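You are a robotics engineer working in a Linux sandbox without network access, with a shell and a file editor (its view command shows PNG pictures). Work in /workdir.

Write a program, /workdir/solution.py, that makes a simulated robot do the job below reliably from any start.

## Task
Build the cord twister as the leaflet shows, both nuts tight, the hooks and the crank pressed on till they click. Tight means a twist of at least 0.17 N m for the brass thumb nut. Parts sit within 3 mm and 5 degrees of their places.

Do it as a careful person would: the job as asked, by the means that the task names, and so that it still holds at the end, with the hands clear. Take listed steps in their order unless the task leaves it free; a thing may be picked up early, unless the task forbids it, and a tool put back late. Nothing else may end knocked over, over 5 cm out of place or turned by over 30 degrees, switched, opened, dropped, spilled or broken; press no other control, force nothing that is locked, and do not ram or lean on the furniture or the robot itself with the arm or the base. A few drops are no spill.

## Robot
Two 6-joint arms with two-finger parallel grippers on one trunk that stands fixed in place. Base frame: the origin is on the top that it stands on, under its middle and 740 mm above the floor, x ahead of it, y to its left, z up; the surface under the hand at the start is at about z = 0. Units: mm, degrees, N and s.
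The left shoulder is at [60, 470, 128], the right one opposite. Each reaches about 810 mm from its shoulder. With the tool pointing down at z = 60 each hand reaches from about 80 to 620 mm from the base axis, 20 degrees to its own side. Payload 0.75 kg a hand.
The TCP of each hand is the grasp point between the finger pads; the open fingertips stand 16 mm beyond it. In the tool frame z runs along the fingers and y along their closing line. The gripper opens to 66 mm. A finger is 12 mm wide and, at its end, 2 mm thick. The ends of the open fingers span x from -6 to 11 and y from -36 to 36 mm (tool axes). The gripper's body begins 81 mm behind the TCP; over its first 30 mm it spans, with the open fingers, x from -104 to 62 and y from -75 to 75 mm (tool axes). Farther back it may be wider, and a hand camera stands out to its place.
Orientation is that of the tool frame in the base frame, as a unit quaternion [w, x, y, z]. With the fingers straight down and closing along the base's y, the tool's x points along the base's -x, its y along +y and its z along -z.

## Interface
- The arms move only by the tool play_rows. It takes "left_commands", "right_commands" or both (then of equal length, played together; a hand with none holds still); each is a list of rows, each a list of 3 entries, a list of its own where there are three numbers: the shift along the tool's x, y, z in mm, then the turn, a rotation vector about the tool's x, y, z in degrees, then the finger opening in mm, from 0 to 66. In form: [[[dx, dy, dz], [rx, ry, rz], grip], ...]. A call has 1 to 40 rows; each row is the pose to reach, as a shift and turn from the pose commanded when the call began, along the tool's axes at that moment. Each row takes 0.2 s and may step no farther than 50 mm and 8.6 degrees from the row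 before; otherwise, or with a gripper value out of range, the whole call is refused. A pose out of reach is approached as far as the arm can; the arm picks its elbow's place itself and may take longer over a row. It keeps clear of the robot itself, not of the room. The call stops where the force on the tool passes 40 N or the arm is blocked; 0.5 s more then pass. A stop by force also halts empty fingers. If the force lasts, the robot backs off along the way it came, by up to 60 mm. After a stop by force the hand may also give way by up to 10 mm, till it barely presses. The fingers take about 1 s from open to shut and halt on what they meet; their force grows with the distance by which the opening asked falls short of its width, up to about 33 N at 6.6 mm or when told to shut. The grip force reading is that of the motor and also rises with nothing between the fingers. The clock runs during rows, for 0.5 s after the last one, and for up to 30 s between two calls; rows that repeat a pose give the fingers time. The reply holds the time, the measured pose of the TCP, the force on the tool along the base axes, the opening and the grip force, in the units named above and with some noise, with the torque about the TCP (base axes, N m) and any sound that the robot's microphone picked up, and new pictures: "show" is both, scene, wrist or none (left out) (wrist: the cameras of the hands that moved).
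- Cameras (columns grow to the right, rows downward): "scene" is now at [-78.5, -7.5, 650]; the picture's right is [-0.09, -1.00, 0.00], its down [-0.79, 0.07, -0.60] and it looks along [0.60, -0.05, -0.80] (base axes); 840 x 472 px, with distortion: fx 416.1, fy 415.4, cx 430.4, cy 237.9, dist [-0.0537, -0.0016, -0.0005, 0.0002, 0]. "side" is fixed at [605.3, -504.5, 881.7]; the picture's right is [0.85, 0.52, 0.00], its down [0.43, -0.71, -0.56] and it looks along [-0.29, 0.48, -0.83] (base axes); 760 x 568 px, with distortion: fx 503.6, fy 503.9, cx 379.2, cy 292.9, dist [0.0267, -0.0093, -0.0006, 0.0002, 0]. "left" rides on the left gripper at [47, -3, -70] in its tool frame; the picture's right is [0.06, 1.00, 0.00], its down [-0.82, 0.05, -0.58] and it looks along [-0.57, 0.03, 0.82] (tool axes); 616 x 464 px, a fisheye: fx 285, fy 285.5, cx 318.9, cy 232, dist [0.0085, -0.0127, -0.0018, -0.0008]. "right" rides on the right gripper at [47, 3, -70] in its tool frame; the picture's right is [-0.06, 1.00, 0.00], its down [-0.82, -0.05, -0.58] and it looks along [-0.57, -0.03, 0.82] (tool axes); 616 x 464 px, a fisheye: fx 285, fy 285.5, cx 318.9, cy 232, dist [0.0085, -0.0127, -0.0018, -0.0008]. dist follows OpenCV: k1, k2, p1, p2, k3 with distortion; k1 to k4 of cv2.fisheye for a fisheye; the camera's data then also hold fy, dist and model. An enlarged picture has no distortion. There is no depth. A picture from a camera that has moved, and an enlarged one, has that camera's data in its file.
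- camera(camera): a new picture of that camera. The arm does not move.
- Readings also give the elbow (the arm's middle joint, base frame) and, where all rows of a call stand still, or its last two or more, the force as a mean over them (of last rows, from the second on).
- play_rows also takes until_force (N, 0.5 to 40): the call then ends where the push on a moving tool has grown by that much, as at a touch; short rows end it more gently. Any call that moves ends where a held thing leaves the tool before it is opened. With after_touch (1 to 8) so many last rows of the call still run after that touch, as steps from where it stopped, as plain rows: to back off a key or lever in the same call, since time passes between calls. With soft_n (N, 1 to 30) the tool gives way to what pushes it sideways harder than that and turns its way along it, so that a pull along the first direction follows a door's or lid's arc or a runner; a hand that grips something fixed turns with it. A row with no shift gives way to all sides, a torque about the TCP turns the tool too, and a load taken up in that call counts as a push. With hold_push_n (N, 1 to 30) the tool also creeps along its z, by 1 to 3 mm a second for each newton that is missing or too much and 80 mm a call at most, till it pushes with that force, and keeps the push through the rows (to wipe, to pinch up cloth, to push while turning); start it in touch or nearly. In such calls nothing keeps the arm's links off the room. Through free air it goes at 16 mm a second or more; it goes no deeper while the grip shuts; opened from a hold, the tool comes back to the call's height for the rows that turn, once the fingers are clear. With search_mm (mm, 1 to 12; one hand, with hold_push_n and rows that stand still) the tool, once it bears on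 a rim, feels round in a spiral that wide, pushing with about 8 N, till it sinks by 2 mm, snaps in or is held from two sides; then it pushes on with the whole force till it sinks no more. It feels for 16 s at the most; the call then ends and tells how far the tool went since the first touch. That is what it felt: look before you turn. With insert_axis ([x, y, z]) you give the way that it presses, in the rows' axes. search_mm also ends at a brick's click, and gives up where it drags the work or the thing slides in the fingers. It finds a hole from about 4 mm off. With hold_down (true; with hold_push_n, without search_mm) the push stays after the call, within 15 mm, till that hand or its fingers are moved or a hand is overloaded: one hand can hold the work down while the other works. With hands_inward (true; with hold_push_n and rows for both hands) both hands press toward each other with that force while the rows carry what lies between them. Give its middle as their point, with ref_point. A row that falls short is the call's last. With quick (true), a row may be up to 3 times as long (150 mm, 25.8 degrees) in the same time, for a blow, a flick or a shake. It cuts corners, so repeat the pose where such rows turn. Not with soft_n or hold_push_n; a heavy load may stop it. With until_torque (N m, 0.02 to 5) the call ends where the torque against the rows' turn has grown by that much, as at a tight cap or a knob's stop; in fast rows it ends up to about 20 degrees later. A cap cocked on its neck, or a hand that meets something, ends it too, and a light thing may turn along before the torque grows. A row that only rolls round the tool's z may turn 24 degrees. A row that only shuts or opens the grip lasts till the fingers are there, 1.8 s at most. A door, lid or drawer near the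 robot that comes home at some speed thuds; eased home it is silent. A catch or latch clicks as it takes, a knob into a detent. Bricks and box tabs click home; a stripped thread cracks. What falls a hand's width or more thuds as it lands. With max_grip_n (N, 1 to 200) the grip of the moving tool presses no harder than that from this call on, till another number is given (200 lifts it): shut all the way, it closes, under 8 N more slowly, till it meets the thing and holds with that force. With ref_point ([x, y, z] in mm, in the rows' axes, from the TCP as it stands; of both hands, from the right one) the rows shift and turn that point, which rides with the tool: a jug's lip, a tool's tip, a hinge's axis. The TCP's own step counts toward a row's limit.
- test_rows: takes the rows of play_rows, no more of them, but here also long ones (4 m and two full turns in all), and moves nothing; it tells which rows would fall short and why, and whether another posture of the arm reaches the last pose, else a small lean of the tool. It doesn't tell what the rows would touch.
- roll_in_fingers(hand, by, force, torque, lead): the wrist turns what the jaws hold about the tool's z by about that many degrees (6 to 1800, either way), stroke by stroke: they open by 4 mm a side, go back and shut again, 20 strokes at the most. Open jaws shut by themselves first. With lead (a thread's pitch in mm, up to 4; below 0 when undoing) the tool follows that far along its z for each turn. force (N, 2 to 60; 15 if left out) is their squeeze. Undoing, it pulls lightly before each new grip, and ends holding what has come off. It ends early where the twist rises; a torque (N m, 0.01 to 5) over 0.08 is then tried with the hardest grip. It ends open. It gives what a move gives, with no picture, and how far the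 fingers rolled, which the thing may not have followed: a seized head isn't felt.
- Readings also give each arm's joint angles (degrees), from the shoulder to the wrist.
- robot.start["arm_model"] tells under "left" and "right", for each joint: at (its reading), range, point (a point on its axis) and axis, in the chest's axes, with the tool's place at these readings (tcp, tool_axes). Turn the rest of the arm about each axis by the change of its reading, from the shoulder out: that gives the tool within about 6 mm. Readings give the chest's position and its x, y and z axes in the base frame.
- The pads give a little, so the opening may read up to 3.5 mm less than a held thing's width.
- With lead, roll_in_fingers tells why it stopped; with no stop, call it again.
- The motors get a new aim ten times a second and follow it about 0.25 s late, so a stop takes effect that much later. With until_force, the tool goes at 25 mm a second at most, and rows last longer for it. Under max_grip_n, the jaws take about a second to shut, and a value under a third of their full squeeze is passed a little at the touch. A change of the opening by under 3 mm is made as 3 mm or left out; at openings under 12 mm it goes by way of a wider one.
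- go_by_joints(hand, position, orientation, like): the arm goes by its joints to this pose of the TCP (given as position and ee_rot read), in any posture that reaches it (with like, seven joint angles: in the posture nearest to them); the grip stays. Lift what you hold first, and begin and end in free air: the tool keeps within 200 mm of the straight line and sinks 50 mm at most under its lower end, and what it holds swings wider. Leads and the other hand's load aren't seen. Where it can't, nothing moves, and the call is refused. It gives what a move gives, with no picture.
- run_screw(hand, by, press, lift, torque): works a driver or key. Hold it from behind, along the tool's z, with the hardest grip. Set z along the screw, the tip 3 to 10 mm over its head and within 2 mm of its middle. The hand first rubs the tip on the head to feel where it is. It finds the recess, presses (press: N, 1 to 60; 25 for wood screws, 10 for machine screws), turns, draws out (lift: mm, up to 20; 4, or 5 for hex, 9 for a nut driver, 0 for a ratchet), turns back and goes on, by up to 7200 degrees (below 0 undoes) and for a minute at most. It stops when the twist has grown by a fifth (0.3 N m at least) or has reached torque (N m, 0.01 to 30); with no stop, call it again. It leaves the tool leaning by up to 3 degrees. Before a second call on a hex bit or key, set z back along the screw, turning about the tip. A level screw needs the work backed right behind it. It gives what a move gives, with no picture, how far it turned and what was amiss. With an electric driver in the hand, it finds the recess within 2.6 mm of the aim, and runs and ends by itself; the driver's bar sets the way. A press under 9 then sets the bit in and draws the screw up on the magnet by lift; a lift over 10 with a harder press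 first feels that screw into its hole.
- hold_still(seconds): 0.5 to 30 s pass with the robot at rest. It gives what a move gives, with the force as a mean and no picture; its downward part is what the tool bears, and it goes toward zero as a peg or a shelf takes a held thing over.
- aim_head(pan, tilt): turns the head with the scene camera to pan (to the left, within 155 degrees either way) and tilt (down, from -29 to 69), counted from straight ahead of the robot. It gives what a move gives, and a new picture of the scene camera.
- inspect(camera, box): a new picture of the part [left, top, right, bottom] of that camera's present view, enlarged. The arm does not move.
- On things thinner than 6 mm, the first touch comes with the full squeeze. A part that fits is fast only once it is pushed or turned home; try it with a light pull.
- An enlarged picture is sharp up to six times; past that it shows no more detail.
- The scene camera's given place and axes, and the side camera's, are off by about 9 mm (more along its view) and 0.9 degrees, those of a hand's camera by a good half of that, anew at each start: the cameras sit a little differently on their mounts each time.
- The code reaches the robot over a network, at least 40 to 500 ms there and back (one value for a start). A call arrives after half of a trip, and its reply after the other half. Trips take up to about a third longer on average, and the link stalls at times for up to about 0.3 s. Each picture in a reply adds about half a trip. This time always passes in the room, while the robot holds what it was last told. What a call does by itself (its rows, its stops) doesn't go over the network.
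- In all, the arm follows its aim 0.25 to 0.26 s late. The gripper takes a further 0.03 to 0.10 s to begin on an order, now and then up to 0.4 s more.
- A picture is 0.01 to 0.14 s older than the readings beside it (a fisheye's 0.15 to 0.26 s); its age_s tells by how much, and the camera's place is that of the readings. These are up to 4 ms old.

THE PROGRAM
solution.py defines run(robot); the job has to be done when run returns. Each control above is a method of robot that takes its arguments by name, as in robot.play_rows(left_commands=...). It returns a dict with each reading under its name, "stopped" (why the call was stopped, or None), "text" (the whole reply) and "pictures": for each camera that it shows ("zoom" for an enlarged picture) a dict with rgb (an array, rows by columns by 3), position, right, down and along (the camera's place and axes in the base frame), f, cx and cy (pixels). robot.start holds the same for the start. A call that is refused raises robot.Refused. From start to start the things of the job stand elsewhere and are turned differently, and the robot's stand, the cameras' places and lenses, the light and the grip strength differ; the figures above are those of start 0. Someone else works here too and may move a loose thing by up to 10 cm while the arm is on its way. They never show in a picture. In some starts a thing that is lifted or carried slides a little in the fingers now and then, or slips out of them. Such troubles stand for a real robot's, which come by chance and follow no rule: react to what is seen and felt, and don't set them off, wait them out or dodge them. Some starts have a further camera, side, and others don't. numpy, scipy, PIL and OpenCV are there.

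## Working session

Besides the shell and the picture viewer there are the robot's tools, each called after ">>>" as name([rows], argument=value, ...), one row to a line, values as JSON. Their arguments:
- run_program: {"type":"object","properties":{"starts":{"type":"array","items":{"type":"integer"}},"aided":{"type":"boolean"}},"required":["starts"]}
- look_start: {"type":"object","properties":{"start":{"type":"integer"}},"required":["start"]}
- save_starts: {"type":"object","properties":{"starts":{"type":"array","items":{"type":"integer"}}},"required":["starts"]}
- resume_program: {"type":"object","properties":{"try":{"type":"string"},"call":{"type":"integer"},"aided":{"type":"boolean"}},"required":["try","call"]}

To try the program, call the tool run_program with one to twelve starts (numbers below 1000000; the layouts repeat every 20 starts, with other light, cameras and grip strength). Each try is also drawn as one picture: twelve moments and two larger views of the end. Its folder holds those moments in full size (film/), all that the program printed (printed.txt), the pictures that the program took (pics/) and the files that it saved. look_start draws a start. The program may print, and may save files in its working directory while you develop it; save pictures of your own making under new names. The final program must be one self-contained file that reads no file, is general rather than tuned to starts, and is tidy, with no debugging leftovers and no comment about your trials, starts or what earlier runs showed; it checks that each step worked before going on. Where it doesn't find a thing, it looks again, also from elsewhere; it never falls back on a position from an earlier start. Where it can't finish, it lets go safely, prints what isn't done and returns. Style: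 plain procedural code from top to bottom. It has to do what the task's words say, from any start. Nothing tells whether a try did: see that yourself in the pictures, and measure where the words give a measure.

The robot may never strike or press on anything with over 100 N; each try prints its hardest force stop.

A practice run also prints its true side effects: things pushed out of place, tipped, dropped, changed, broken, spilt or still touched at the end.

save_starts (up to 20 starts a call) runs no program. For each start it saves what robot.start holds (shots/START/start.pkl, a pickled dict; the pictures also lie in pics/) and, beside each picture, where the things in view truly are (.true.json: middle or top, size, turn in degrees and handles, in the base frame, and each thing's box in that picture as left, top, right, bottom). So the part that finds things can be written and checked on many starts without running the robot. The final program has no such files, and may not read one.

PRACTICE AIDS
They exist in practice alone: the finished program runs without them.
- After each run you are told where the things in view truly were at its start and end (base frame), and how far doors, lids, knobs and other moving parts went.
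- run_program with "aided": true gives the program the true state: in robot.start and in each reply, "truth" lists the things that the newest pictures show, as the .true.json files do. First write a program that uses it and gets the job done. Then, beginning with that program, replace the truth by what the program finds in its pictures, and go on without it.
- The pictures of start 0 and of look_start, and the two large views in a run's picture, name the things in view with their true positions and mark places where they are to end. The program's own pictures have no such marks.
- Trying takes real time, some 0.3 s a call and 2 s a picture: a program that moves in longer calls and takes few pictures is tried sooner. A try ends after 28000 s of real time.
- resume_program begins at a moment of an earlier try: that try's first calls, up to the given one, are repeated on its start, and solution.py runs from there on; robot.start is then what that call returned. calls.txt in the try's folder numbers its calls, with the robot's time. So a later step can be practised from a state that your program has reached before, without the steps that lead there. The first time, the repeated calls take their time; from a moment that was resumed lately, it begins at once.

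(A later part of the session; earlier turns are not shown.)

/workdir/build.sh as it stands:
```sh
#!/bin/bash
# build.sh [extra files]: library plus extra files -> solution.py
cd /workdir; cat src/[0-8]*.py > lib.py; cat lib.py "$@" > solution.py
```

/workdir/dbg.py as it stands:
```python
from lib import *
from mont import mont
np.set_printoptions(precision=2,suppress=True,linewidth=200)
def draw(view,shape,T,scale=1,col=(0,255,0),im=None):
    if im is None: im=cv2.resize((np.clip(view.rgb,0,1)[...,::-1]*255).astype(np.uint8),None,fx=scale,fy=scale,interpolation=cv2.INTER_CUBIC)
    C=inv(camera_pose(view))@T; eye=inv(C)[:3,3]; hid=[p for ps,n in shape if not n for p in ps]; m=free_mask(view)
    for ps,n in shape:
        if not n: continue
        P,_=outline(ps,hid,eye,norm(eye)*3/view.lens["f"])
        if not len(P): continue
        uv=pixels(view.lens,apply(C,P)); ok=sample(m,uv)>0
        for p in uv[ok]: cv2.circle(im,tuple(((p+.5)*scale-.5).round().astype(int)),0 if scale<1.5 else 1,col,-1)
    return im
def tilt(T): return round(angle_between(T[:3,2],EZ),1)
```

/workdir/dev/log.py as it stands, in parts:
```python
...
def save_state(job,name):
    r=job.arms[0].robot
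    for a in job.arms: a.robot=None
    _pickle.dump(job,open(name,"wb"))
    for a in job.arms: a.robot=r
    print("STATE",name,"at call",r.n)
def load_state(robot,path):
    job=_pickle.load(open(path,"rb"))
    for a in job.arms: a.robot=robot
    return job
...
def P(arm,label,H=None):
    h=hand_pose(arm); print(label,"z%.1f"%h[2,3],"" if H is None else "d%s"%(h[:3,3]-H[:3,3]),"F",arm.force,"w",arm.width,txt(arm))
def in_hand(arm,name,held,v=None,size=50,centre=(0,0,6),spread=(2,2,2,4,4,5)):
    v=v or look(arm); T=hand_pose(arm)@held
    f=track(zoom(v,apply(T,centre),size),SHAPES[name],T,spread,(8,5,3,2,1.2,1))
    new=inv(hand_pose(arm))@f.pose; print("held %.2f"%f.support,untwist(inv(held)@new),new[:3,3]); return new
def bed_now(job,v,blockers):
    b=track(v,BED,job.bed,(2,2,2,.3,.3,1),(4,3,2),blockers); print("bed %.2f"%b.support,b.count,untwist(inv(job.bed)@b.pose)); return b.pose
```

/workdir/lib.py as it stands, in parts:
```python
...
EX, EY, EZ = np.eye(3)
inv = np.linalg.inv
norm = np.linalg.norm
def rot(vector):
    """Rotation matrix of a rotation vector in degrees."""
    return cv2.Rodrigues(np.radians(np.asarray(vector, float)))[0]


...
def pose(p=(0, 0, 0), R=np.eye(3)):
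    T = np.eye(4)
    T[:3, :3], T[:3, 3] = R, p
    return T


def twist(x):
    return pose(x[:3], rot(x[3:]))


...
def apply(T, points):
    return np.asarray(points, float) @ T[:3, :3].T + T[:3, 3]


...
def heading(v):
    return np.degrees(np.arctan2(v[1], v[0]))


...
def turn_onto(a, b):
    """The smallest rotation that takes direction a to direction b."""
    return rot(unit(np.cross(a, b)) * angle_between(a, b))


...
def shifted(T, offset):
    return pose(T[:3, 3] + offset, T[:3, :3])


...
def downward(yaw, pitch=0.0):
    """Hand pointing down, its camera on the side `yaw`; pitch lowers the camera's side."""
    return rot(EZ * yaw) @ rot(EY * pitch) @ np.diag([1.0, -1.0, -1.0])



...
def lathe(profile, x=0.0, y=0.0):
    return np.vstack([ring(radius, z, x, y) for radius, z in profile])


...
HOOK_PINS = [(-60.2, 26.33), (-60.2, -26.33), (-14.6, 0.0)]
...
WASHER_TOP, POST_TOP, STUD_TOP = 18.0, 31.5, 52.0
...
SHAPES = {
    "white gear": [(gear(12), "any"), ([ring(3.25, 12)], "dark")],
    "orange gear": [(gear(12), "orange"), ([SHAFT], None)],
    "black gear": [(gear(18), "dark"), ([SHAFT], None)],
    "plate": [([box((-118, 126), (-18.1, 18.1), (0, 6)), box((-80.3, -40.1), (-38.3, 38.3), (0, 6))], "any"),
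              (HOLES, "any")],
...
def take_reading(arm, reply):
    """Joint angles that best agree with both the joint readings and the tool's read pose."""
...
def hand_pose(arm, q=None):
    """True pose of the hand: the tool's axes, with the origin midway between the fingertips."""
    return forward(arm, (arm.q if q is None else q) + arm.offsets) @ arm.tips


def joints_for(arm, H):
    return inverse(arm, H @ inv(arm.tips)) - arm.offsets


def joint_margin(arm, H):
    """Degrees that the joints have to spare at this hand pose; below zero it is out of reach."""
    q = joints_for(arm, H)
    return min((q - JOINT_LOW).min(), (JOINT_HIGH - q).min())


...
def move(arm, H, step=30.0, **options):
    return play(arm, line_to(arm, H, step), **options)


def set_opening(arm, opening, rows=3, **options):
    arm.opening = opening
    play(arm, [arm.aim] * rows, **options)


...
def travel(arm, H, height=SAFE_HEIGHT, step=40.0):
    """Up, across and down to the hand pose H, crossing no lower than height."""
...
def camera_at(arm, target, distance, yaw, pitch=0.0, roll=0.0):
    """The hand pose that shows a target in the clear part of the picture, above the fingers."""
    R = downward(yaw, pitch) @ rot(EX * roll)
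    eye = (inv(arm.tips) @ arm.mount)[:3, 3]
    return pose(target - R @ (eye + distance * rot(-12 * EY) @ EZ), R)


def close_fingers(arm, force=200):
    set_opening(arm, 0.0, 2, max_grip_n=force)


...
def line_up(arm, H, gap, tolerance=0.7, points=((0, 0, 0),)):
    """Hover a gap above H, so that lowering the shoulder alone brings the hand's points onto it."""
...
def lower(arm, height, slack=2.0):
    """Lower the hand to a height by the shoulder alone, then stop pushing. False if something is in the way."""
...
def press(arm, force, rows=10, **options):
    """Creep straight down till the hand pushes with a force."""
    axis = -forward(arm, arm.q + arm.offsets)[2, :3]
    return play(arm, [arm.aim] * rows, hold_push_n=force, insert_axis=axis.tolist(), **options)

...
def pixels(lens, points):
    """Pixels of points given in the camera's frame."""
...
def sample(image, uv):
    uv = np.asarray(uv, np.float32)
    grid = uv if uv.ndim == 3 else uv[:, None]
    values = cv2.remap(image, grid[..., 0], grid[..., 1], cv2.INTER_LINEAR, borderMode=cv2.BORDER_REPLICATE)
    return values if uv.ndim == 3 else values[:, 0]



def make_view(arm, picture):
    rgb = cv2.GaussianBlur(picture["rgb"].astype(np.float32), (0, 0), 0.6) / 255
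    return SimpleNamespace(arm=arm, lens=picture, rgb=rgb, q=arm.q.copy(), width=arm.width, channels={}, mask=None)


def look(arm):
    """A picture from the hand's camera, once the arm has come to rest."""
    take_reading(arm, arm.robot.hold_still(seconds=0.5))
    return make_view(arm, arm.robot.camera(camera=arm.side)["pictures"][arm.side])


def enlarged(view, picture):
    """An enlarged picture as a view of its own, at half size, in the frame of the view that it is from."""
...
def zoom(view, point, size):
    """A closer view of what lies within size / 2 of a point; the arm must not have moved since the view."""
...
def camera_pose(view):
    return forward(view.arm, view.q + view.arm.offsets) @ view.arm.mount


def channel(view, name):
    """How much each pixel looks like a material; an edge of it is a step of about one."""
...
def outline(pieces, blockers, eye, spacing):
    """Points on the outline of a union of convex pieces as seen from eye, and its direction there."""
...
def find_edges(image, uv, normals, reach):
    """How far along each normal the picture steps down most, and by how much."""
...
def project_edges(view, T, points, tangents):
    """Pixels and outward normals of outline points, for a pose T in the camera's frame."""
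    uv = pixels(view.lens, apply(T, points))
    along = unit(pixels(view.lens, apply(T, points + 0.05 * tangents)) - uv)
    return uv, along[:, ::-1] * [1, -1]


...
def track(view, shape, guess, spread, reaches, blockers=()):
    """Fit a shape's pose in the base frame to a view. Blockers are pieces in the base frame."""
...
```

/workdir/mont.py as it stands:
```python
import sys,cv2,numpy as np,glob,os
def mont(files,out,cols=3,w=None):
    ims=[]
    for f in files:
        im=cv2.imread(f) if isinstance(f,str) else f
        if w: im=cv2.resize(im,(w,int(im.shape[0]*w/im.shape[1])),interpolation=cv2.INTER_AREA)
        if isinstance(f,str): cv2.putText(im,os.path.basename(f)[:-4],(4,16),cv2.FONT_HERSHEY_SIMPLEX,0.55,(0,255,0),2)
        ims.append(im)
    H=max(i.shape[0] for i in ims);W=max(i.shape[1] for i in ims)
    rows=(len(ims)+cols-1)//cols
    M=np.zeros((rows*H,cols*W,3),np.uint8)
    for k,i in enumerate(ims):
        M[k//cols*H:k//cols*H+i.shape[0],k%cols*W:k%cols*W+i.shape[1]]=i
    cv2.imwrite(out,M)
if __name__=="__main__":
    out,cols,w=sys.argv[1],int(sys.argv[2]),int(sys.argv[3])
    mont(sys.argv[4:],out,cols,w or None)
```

View /workdir/tmp/m.png

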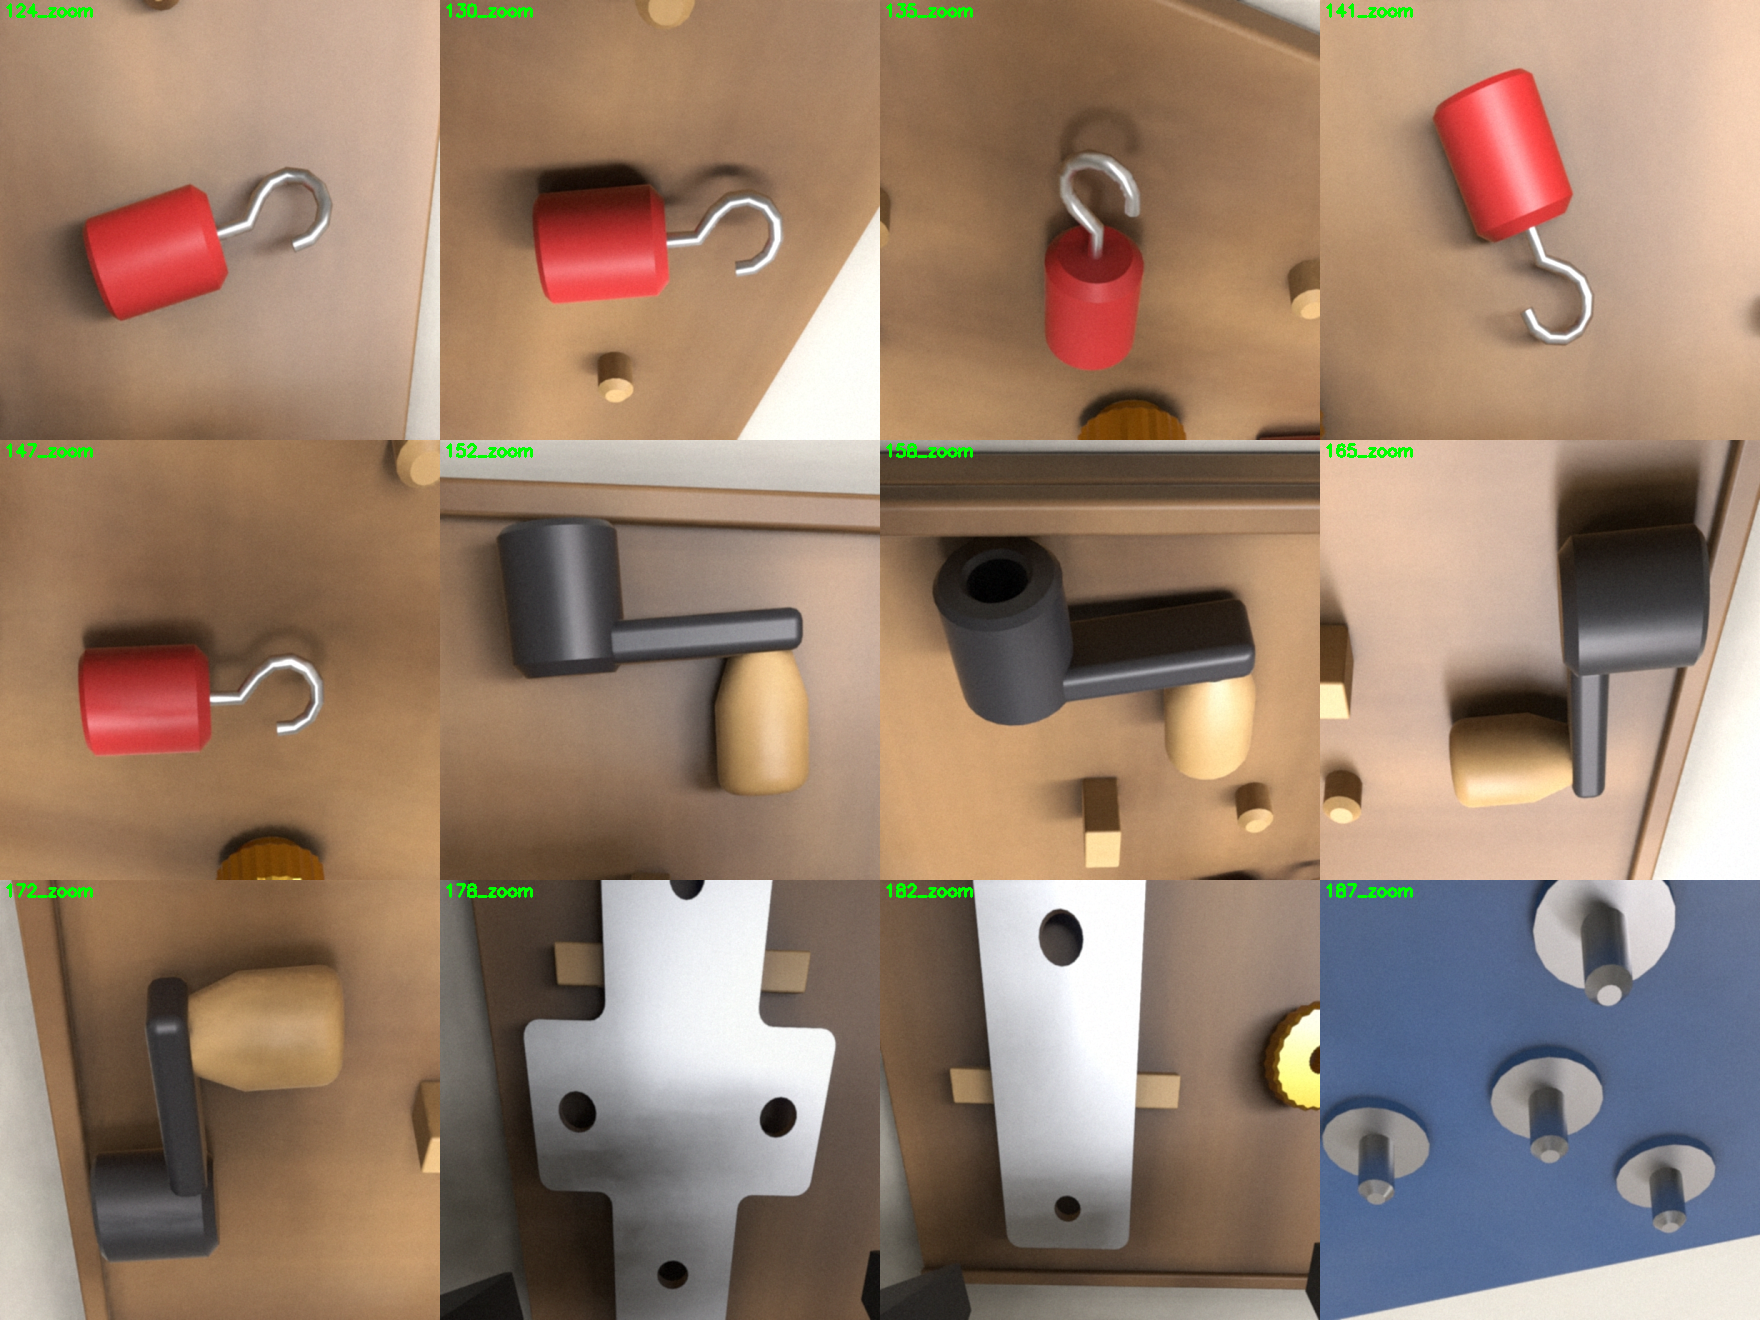

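```bash
cd /workdir && cat > tmp/feas.py <<'E'
from dbg import *
import pickle
job=pickle.load(open('runs/014_start0/s2.pkl','rb')); arm=job.arms[1]
print("max pitch per wire heading (rel. to direction to shoulder), camera low")
for p in ((306,-214),(415,-196),(381,-264),(500,-100),(260,-440),(500,-400),(100,-200),(230,-248)):
    sh=heading(arm.points[1][:2]-p); row=[]
    for d in range(-180,180,20):
        ok=[pt for pt in range(0,75,5) if joint_margin(arm,pose((*p,14),downward(sh+d,pt)))>2]
        row.append(max(ok) if ok else -1)
    print(p,round(norm(arm.points[1][:2]-p)),row)
print("place: camera up")
for p in ((295,36),(387,-37),(250,100),(400,80)):
    sh=heading(arm.points[1][:2]-p); row=[]
    for d in range(-180,180,20):
        ok=[pt for pt in range(0,75,5) if joint_margin(arm,pose((*p,55),downward(sh+d+180,-pt)))>2]
        row.append((min(ok),max(ok)) if ok else -1)
    print(p,round(norm(arm.points[1][:2]-p)),row)
E
./py tmp/feas.py
```

```text
max pitch per wire heading (rel. to direction to shoulder), camera low
(306, -214) 355 [-1, 20, 65, 70, 70, 70, 70, 70, 55, 25, 55, 65, 70, 70, 70, 70, 65, 20]
(415, -196) 448 [-1, 40, 45, 65, 70, 70, 70, 70, 65, 30, 65, 70, 70, 70, 70, 65, 45, 40]
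(381, -264) 381 [-1, 50, 60, 70, 70, 70, 70, 70, 60, 25, 60, 70, 70, 70, 70, 70, 60, 20]
(500, -100) 575 [-1, 5, 5, 10, 20, 65, 70, 70, 70, 35, 70, 70, 70, 65, 20, 10, 5, 5]
(260, -440) 202 [-1, 10, 45, 70, 70, 65, 60, 35, 25, 20, 25, 35, 60, 65, 70, 65, 45, 10]
(500, -400) 446 [-1, 40, 45, 65, 70, 70, 70, 70, 65, 30, 65, 70, 70, 70, 70, 65, 45, 40]
(100, -200) 273 [-1, 15, 70, 70, 70, 70, 70, 60, 45, 25, 45, 60, 65, 70, 70, 70, 70, 10]
(230, -248) 280 [-1, 15, 70, 70, 70, 70, 70, 60, 45, 25, 45, 60, 70, 70, 70, 70, 70, 10]
place: camera up
(295, 36) 558 [(0, 5), (0, 5), (0, 5), (0, 10), (0, 35), (0, 70), (0, 70), (0, 70), (0, 70), -1, (0, 70), (0, 70), (0, 70), (0, 70), (0, 35), (0, 10), (0, 5), (0, 5)]
(387, -37) 543 [(0, 10), (0, 10), (0, 10), (0, 20), (0, 50), (0, 70), (0, 70), (0, 70), (0, 70), -1, (0, 70), (0, 70), (0, 70), (0, 70), (0, 50), (0, 20), (0, 10), (0, 10)]
(250, 100) 601 [-1, -1, -1, -1, -1, (35, 50), (10, 70), (5, 70), (5, 70), -1, (5, 70), (5, 70), (10, 70), (35, 50), -1, -1, -1, -1]
(400, 80) 647 [-1, -1, -1, -1, -1, -1, (40, 70), (25, 70), (20, 70), -1, (20, 70), (25, 70), (40, 70), -1, -1, -1, -1, -1]
```

View /workdir/start0/pics/000_side.png

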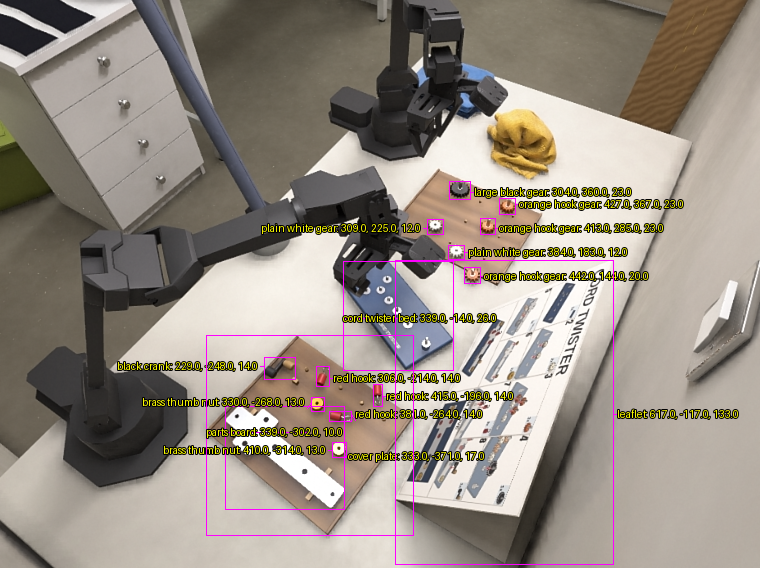

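```bash
cd /workdir && cat >> dev/log.py <<'E'
def roll(arm,angle,step,**o):
    n=int(abs(angle)/step)+1
    rows=[[[0,0,0],[0,0,float(a)],float(arm.opening)] for a in np.linspace(0,angle,n+1)[1:]]
    take_reading(arm,arm.robot.play_rows(**{arm.side+"_commands":rows},**o))
    arm.aim[5]+=angle
    if arm.reply["stopped"]: arm.aim=arm.q.copy()
def near(robot,name,p):
    t=min((t for t in robot.truth if name in t["name"]),key=lambda t:norm(np.array(t["centre"][:2])-p[:2])); return t["centre"],t["yaw"],t["tilt"]
def lying(p,yaw,roll,c): return pose(p,rot(EZ*yaw)@rot(EY*90)@rot(EZ*roll))@pose(-np.array(c))
def snd(arm):
    t=arm.reply["text"]; return [l for l in t.split("\n") if not l.startswith(("left_","right_","chest","head","time_s"))]
E
cat > dev/t9.py <<'E'
def main(robot):
    job=load_state(robot,"/workdir/runs/014_start0/s2.pkl")
    arm=job.arms[1]; name="hook"; shape=SHAPES[name]; p=np.array([308,-216,15.]); wire=103
    set_opening(arm,32)
    travel(arm,camera_at(arm,p,150,180,20),90); v=look(arm)
    f=track(v,shape,lying(p,wire,0,(0,0,20)),(3,3,3,4,4,.1),(8,6,4,3,2)); f=track(zoom(v,apply(f.pose,[0,0,15]),55),shape,f.pose,(2,2,3,4,4,.1),(3,2,1.2,1)); T=f.pose
    print(name,"%.2f"%f.support,apply(T,[0,0,12]),T[:3,2])
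    H=pose(apply(T,[0,0,12]),downward(heading(T[:,2]),45))@pose((0,0,2.5))
    travel(arm,shifted(H,EZ*30),90); look(arm)
    line_up(arm,H,22,1.0); lower(arm,H[2,3],1); P(arm,"low",H); look(arm); close_fingers(arm); P(arm,"shut",H)
    held=inv(hand_pose(arm))@T
    pin=apply(job.bed,[*HOOK_PINS[0],STUD_TOP])
    def target(pin,held,yaw):
        R=downward(yaw,-45); R=turn_onto(R@held[:3,2],EZ)@R
        return pose(pin-R@held[:3,3],R)
    H=target(pin,held,100); print(joints_for(arm,H))
    move(arm,shifted(hand_pose(arm),EZ*110)); travel(arm,shifted(H,EZ*30),130); v=look(arm)
    bed=bed_now(job,v,[apply(job.bed@pose((0,0,POST_TOP)),p) for p in SHAPES["plate"][0][0]]); held=in_hand(arm,name,held,v,40,(0,0,14),spread=(2,2,2,4,4,.1))
    H=target(apply(bed,[*HOOK_PINS[0],STUD_TOP]),held,100)
    line_up(arm,H,12,.6,[held[:3,3]]); P(arm,"hover",H); look(arm); lower(arm,H[2,3]-3); P(arm,"low",H); look(arm); print(near(robot,name,pin))
    save_state(job,"s1.pkl")
    for F in (4,10,16,22,28):
        press(arm,F); P(arm,"press %d"%F,H); print(snd(arm)); c="click" in arm.reply["text"]; look(arm); print(near(robot,name,pin))
        if c: break
    set_opening(arm,28); move(arm,shifted(hand_pose(arm),EZ*60)); v=look(arm); zoom(v,pin,60); print(near(robot,name,pin))
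    save_state(job,"s2.pkl")
E
./build.sh dev/log.py dev/t9.py
```

```text
(no output)
```

>>> resume_program(try="014_start0", call=358, aided=true)

```text
start 0: the program ran to its end; ended at 823 s after 59 calls; force stops 0; side effects: twister gear1 is still touched; picture: runs/018_start0/film.png
truly, at the start (base frame, mm): cord twister bed middle [339.0, -14.0, 26.0], turned -25.0 degrees; plain white gear middle [384.0, 183.0, 12.0], turned -176.0 degrees; plain white gear middle [309.0, 225.0, 12.0], turned 8.0 degrees; orange hook gear middle [427.0, 367.0, 23.0], turned -110.0 degrees; orange hook gear middle [442.0, 144.0, 20.0], turned -16.0 degrees; orange hook gear middle [413.0, 285.0, 23.0], turned -134.0 degrees; large black gear middle [304.0, 360.0, 23.0], turned 26.0 degrees; cover plate middle [333.0, -371.0, 17.0], turned -5.0 degrees; brass thumb nut middle [410.0, -314.0, 13.0], turned 80.0 degrees; brass thumb nut middle [330.0, -268.0, 13.0], turned -156.0 degrees; red hook middle [306.0, -214.0, 14.0], turned -167.0 degrees; red hook middle [415.0, -196.0, 14.0], turned 34.0 degrees; red hook middle [381.0, -264.0, 14.0], turned 108.0 degrees; black crank middle [229.0, -248.0, 14.0], turned 91.0 degrees; parts board middle [339.0, -302.0, 10.0], turned -95.0 degrees; leaflet middle [617.0, -117.0, 133.0], turned -87.0 degrees
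truly, at the end (base frame, mm): cord twister bed middle [339.0, -14.0, 26.0], turned -25.0 degrees; plain white gear middle [353.0, -21.0, 24.0], turned 145.0 degrees; orange hook gear middle [296.0, 35.0, 35.0], turned -176.0 degrees; orange hook gear middle [273.0, -13.0, 35.0], turned -56.0 degrees; orange hook gear middle [326.0, -8.0, 35.0], turned -177.0 degrees; large black gear middle [387.0, -37.0, 35.0], turned -29.0 degrees; cover plate middle [343.0, -16.0, 34.0], turned -25.0 degrees; brass thumb nut middle [410.0, -314.0, 13.0], turned 80.0 degrees; brass thumb nut middle [331.0, -268.0, 13.0], turned -156.0 degrees; red hook middle [288.0, 144.0, 8.0], turned -79.0 degrees; red hook middle [416.0, -196.0, 14.0], turned 34.0 degrees; red hook middle [382.0, -264.0, 14.0], turned 108.0 degrees; black crank middle [229.0, -247.0, 14.0], turned 91.0 degrees; yellow t-shirt middle [362.0, 591.0, 32.0], its own corners (two of the hem, then the upper outer ends) [[441.0, 596.0, 1.0], [369.0, 587.0, 1.0], [312.0, 689.0, 1.0], [417.0, 514.0, 1.0]], the middle of its top edge [278.0, 614.0, 5.0], 20% lying open; parts board middle [363.0, 275.0, 7.0], turned -91.0 degrees; folded blue t-shirt middle [105.0, 710.0, 31.0], turned -89.0 degrees
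hook 0.87 [ 311.7 -225.    12. ] [-0.2  1.  -0. ]
low z12.0 d[0.9 0.9 1.7] F [3.4 8.  0.5] w 32.4 
shut z11.9 d[0.5 1.  1.7] F [3.1 6.3 0.8] w 14.5 
[53.  26.9 96.  60.8 38.5 87.9]
bed 0.80 69 [ 0.3 -1.8 -0.2 -0.  -0.1 -0.2]
held 0.41 [-2.2  0.6  2.1  6.9  3.9  0. ] [-8.2 -1.3  4.4]
hover z73.1 d[ 1.1  0.7 12.1] F [-1.2  0.7 -0.8] w 14.5 
low z62.3 d[0.  0.8 1.4] F [ 3.1  4.1 -1.3] w 14.5 
([296.0, 34.0, 72.0], 173.0, 8)
STATE s1.pkl at call 39
press 4 z63.6 d[1.3 3.1 2.6] F [-1.4 -1.9  7.2] w 14.5 
["right joints allow a turn about the tool's z of: [110.0, -240.0]"]
([297.0, 36.0, 73.0], 173.0, 10)
press 10 z63.8 d[1.6 4.  2.8] F [-0.7 -3.9 12.3] w 14.5 
["right joints allow a turn about the tool's z of: [110.0, -240.0]"]
([297.0, 37.0, 73.0], 173.0, 10)
press 16 z64.1 d[2.4 5.8 3.1] F [-1.8 -7.  17.9] w 14.7 
["right joints allow a turn about the tool's z of: [110.0, -230.0]"]
([296.0, 37.0, 36.0], -177.0, 8)
press 22 z62.1 d[2.3 9.6 1.1] F [-4.7 -7.5 23.2] w 14.7 
["right joints allow a turn about the tool's z of: [120.0, -230.0]"]
([296.0, 37.0, 36.0], -178.0, 8)
press 28 z47.7 d[ -1.1  15.4 -13.3] F [-7.5 -8.9 33.1] w 14.5 
["right joints allow a turn about the tool's z of: [120.0, -220.0]"]
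([297.0, 36.0, 36.0], -175.0, 4)
([296.0, 35.0, 35.0], -176.0, 0)
STATE s2.pkl at call 59
```

```bash
cd /workdir && python mont.py tmp/m.png 4 480 $(ls runs/018_start0/pics/*.png | head -12)
```

```text
(no output)
```

View /workdir/tmp/m.png

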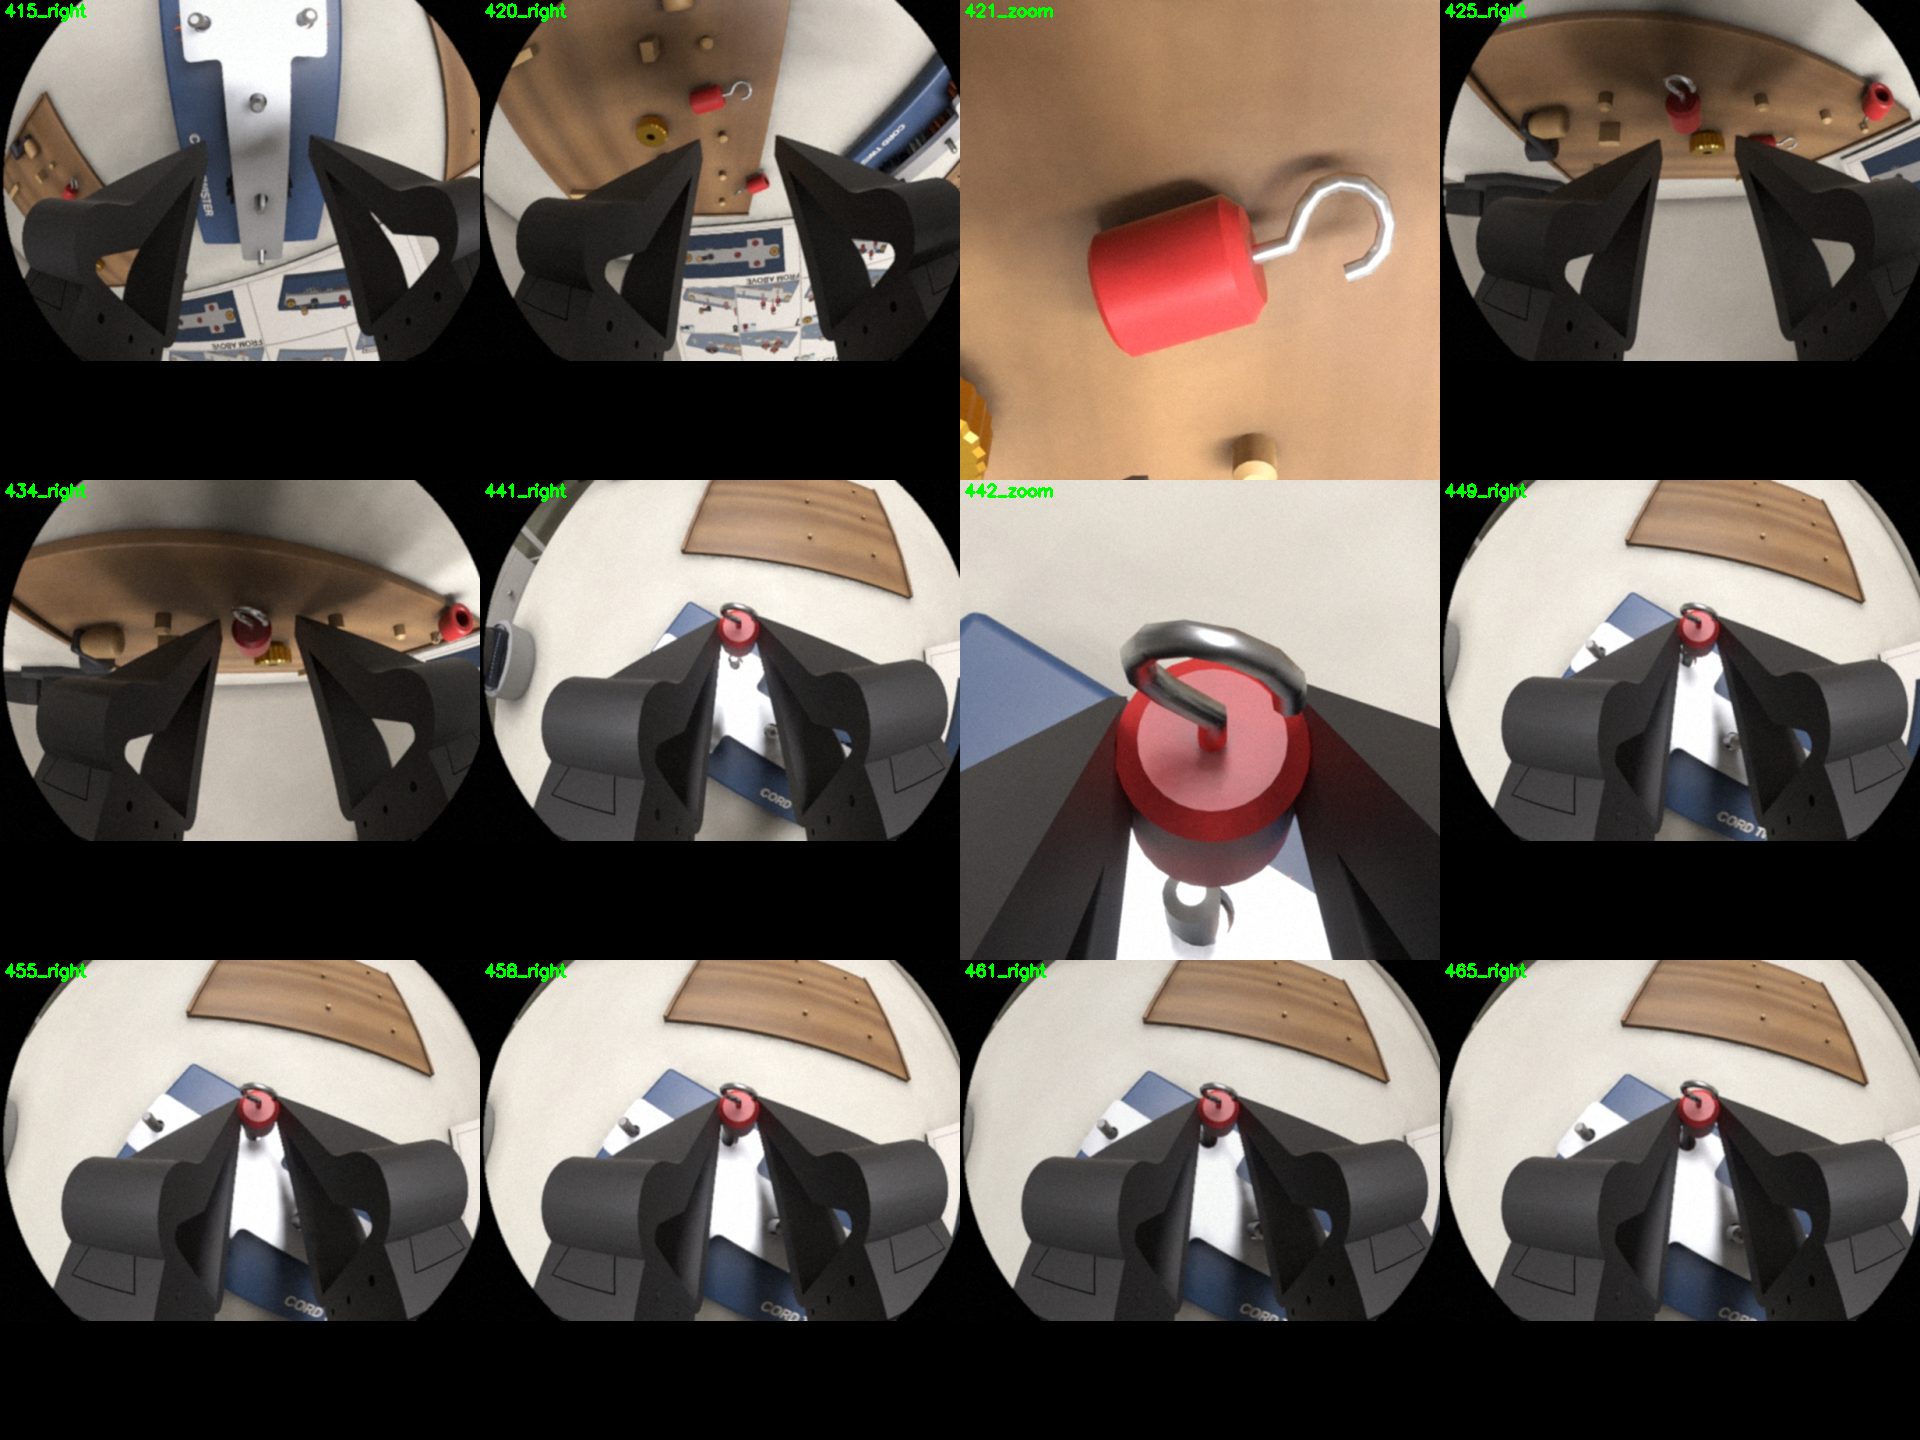

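```bash
cd /workdir && cat > tmp/views.py <<'E'
from dbg import *
import pickle
def views_of(run,state,side=None):
    job=pickle.load(open(state,'rb')); arms={a.side:a for a in job.arms}
    out=[]
    for c,k,r in pickle.load(open(f'runs/{run}/log.pkl','rb')):
        if c in('hold_still','play_rows'):
            for a in job.arms: take_reading(a,r)
        if c=='camera' and k['camera'] in arms: v=make_view(arms[k['camera']],r['pictures'][k['camera']]); v.hand=hand_pose(v.arm); v.truth=r.get('truth'); v.zoom=None; out.append(v)
        if c=='inspect': v.zoom=enlarged(v,r['pictures']['zoom']); v.zoom.hand=v.hand
    return job,out
def ortho(z,T,half=20,cell=.08):
    xs=np.arange(-half,half,cell)
    g=apply(T,np.stack([*np.meshgrid(xs,xs,indexing='ij'),np.zeros((len(xs),len(xs)))],-1))
    im=sample(z.rgb,pixels(z.lens,apply(inv(camera_pose(z)),g)))
    im=(np.clip(im[...,::-1],0,1)*255).astype(np.uint8).copy()
    for t in range(-half,half+1,2):
        c=int((t+half)/cell); n=14 if t%10==0 else 7; cv2.line(im,(c,0),(c,n),(255,0,0)); cv2.line(im,(0,c),(n,c),(255,0,0))
    return im
def lying(p,yaw,roll,c): return pose(p,rot(EZ*yaw)@rot(EY*90)@rot(EZ*roll))@pose(-np.array(c))
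def closeups():
    job=pickle.load(open("runs/011_start0/s1.pkl","rb")); C=pickle.load(open("runs/011_start0/close.pkl","rb")); out=[]
    for n,p,ai,v,z in C:
        v.arm=job.arms[ai]; v.channels={}; v.zoom=enlarged(v,z); v.p=p; v.name=n; out.append(v)
    return out
E
cat > tmp/hookf.py <<'E'
from tmp.views import *
from scipy.optimize import minimize
C=closeups(); job,V=views_of('018_start0','runs/018_start0/s1.pkl')
Z=[C[8].zoom,C[9].zoom,C[10].zoom,V[0].zoom]
def shape(R,L,ct,cb): return [([lathe([(R-cb,0),(R,cb),(R,L-ct),(R-ct,L)])],"red")]
T0=lying([308,-216,15],103,0,(0,0,20))
Ts=[track(z,shape(8,21,2,1),T0,(3,3,3,4,4,.1),(8,5,3,2,1.2,1)) for z in Z]
for f in Ts: print(f.support,apply(f.pose,[0,0,10]),f.pose[:3,2])
# joint fit over the three views of one calibration
def res(x,reach,Zs):
    T=Ts[0].pose@twist(np.r_[x[:5],0]); out=[]
    for z in Zs:
        Cc=inv(camera_pose(z))@T; eye=inv(Cc)[:3,3]
        P,t=outline(shape(*x[5:])[0][0],[],eye,.5); uv,n=project_edges(z,Cc,P,t)
        s,st=find_edges(channel(z,"red"),uv,n,reach); s=s[st>.15]*norm(eye)/z.lens["f"]
        out.append(np.mean(np.minimum(s**2,.5)))
    return np.sum(out)
for Zs in ([Z[0],Z[1],Z[2]],):
    x=np.r_[np.zeros(5),8,21,2,1]
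    for reach in (12,6,4):
        r=minimize(res,x,args=(reach,Zs),method='Powell',options=dict(xtol=.02,ftol=.01)); x=r.x; print(np.sqrt(r.fun/3),x,apply(Ts[0].pose@twist(np.r_[x[:5],0]),[0,0,10]))
T=Ts[0].pose@twist(np.r_[x[:5],0])
ims=[ortho(Z[0],T@pose((0,0,20),rot(EY*-90)),24)]+[draw(z,shape(*x[5:]),T,1.6) for z in Z[:3]]
mont(ims,'tmp/m.png',4)
E
./py tmp/hookf.py
```

```text
Traceback (most recent call last):
  File "/workdir/tmp/hookf.py", line 3, in <module>
    C=closeups(); job,V=views_of('018_start0','runs/018_start0/s1.pkl')
  File "/workdir/tmp/views.py", line 24, in closeups
    v.arm=job.arms[ai]; v.channels={}; v.zoom=enlarged(v,z); v.p=p; v.name=n; out.append(v)
                                              ~~~~~~~~^^^^^
  File "/workdir/lib.py", line 439, in enlarged
    mask = sample(free_mask(view), pixels(view.lens, rays(lens, grid)))
                  ~~~~~~~~~^^^^^^
  File "/workdir/lib.py", line 483, in free_mask
    if view.mask is None:
       ^^^^^^^^^
AttributeError: 'types.SimpleNamespace' object has no attribute 'mask'
```

View /workdir/tmp/m.png

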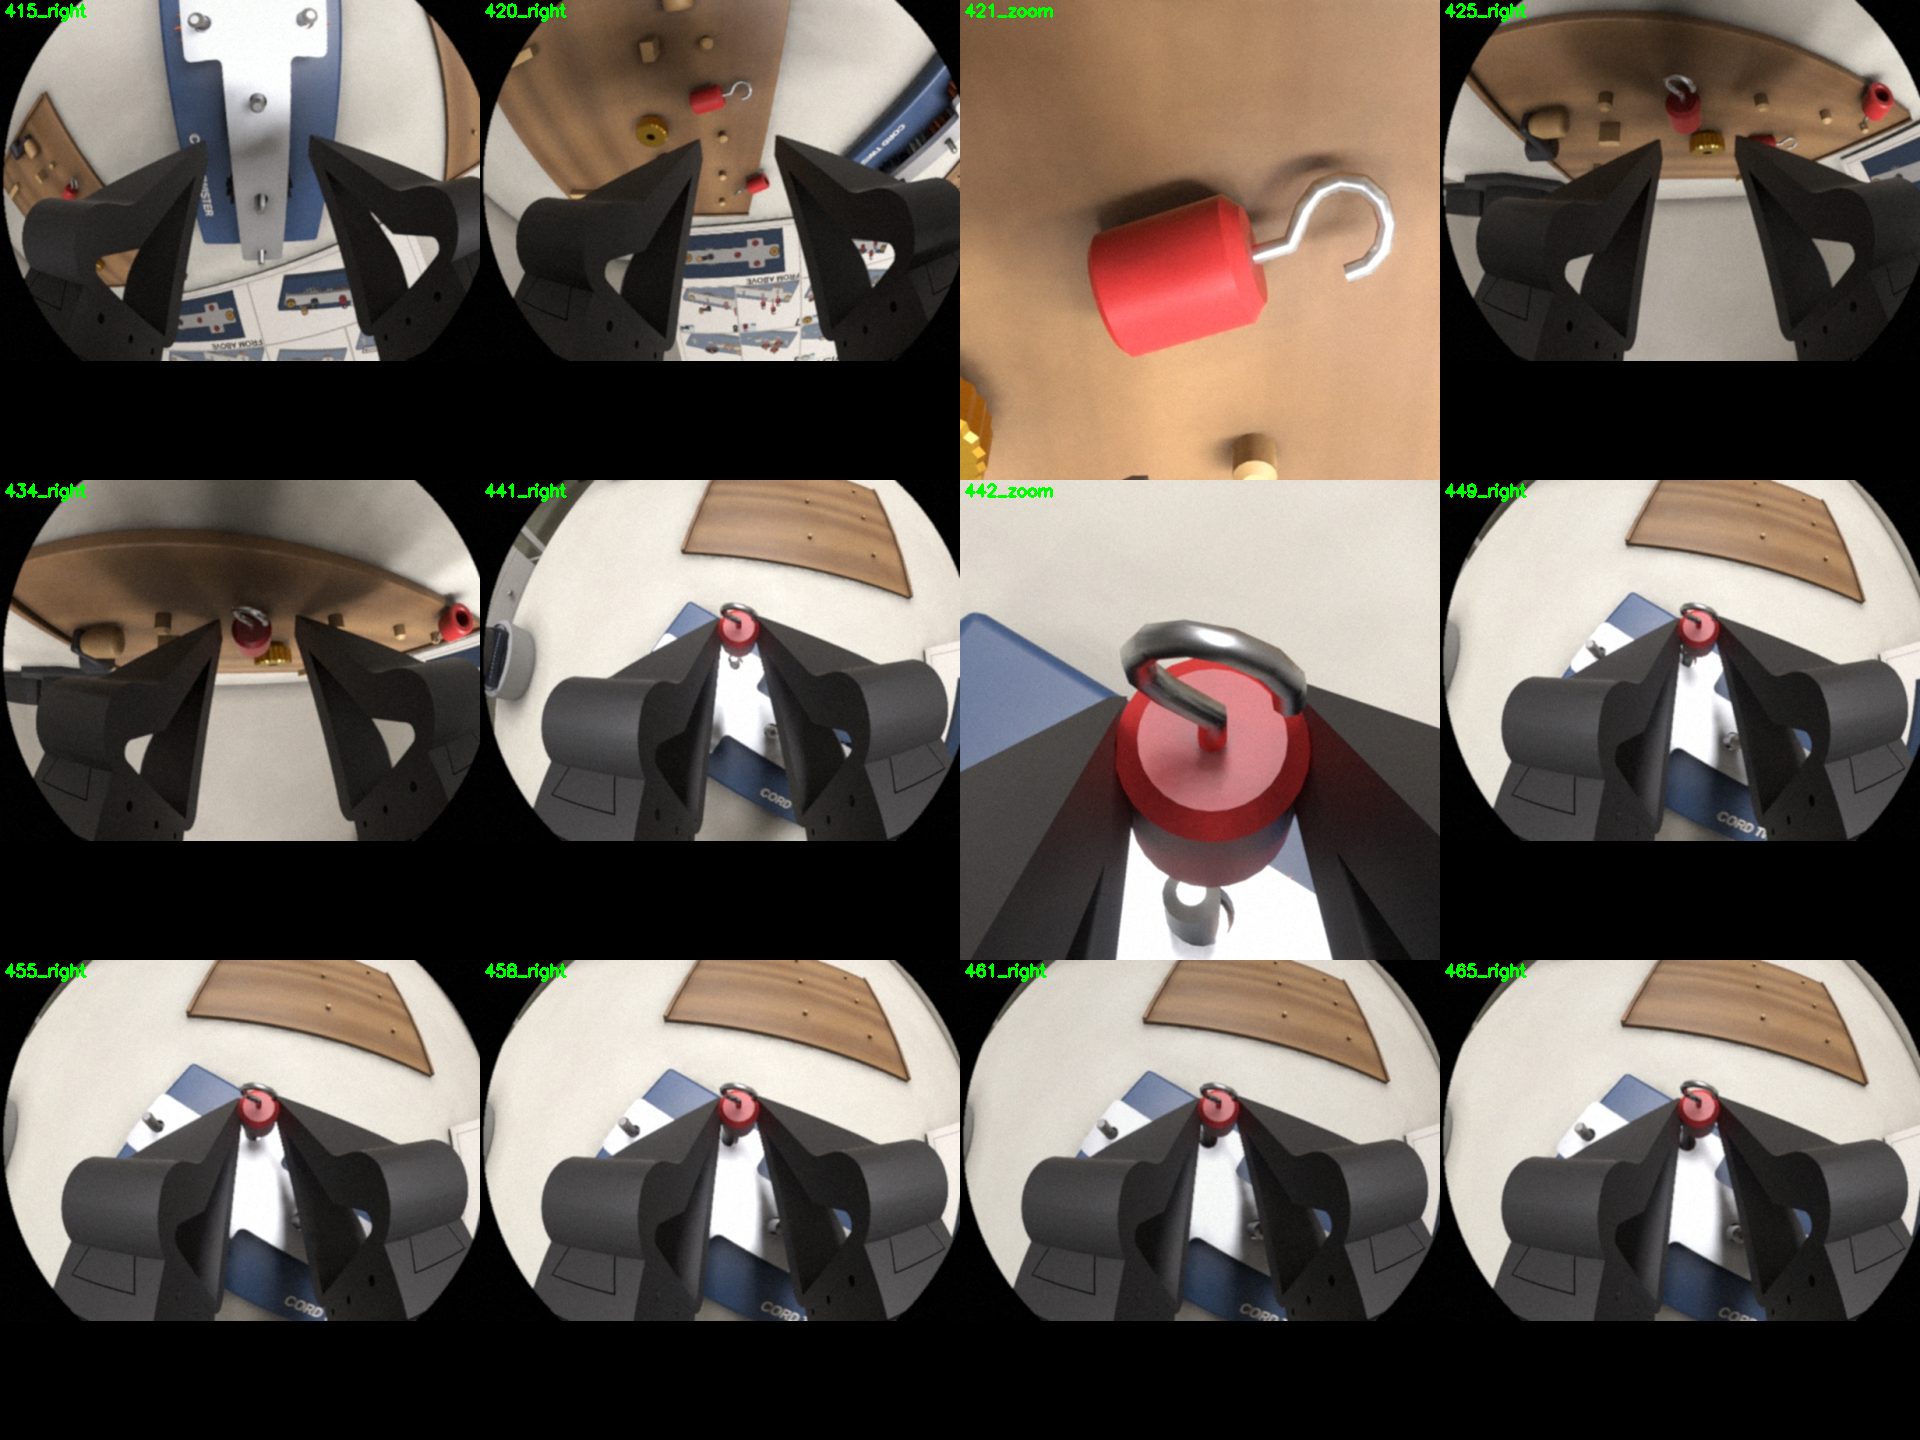

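```bash
cd /workdir && sed -i 's/v.channels={}; v.zoom=enlarged(v,z)/v.channels={}; v.mask=None; v.zoom=enlarged(v,z)/' tmp/views.py && sed -i 's|^cd /workdir;|cd /workdir; rm -f tmp/m.png;|' py && ./py tmp/hookf.py
```

```text
1.0 [ 310.53 -227.67   10.27] [-0.23  0.97 -0.01]
0.7592592592592593 [ 313.82 -225.63   11.17] [-0.23  0.97 -0.01]
0.9333333333333333 [ 311.19 -227.27   15.21] [-0.23  0.97  0.06]
0.888 [ 311.92 -226.88   12.35] [-0.2   0.98 -0.04]
0.5528197598354303 [ 1.38 -0.08 -0.1  -0.19 -0.18  8.24 20.94  2.15  1.15] [ 310.6  -227.76    8.92]
0.5441765528488879 [ 0.76 -0.13 -0.11 -0.19 -0.18  8.24 20.94  2.15  1.18] [ 310.65 -227.76    9.54]
numpy/_core/fromnumeric.py:3860: RuntimeWarning: Mean of empty slice.
  return _methods._mean(a, axis=axis, dtype=dtype,
numpy/_core/_methods.py:144: RuntimeWarning: invalid value encountered in scalar divide
  ret = ret.dtype.type(ret / rcount)
Traceback (most recent call last):
  File "/workdir/tmp/hookf.py", line 21, in <module>
    r=minimize(res,x,args=(reach,Zs),method='Powell',options=dict(xtol=.02,ftol=.01)); x=r.x; print(np.sqrt(r.fun/3),x,apply(Ts[0].pose@twist(np.r_[x[:5],0]),[0,0,10]))
  File "/workdir/tmp/hookf.py", line 14, in res
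    P,t=outline(shape(*x[5:])[0][0],[],eye,.5); uv,n=project_edges(z,Cc,P,t)
        ~~~~~~~^^^^^^^^^^^^^^^^^^^^^^^^^^^^^^^
  File "/workdir/lib.py", line 507, in outline
    along = np.arange(spacing / 2, ends[-1], spacing)
ValueError: arange: cannot compute length
```

View /workdir/tmp/m.png

```text
The path /workdir/tmp/m.png does not exist. Please provide a valid path.
```

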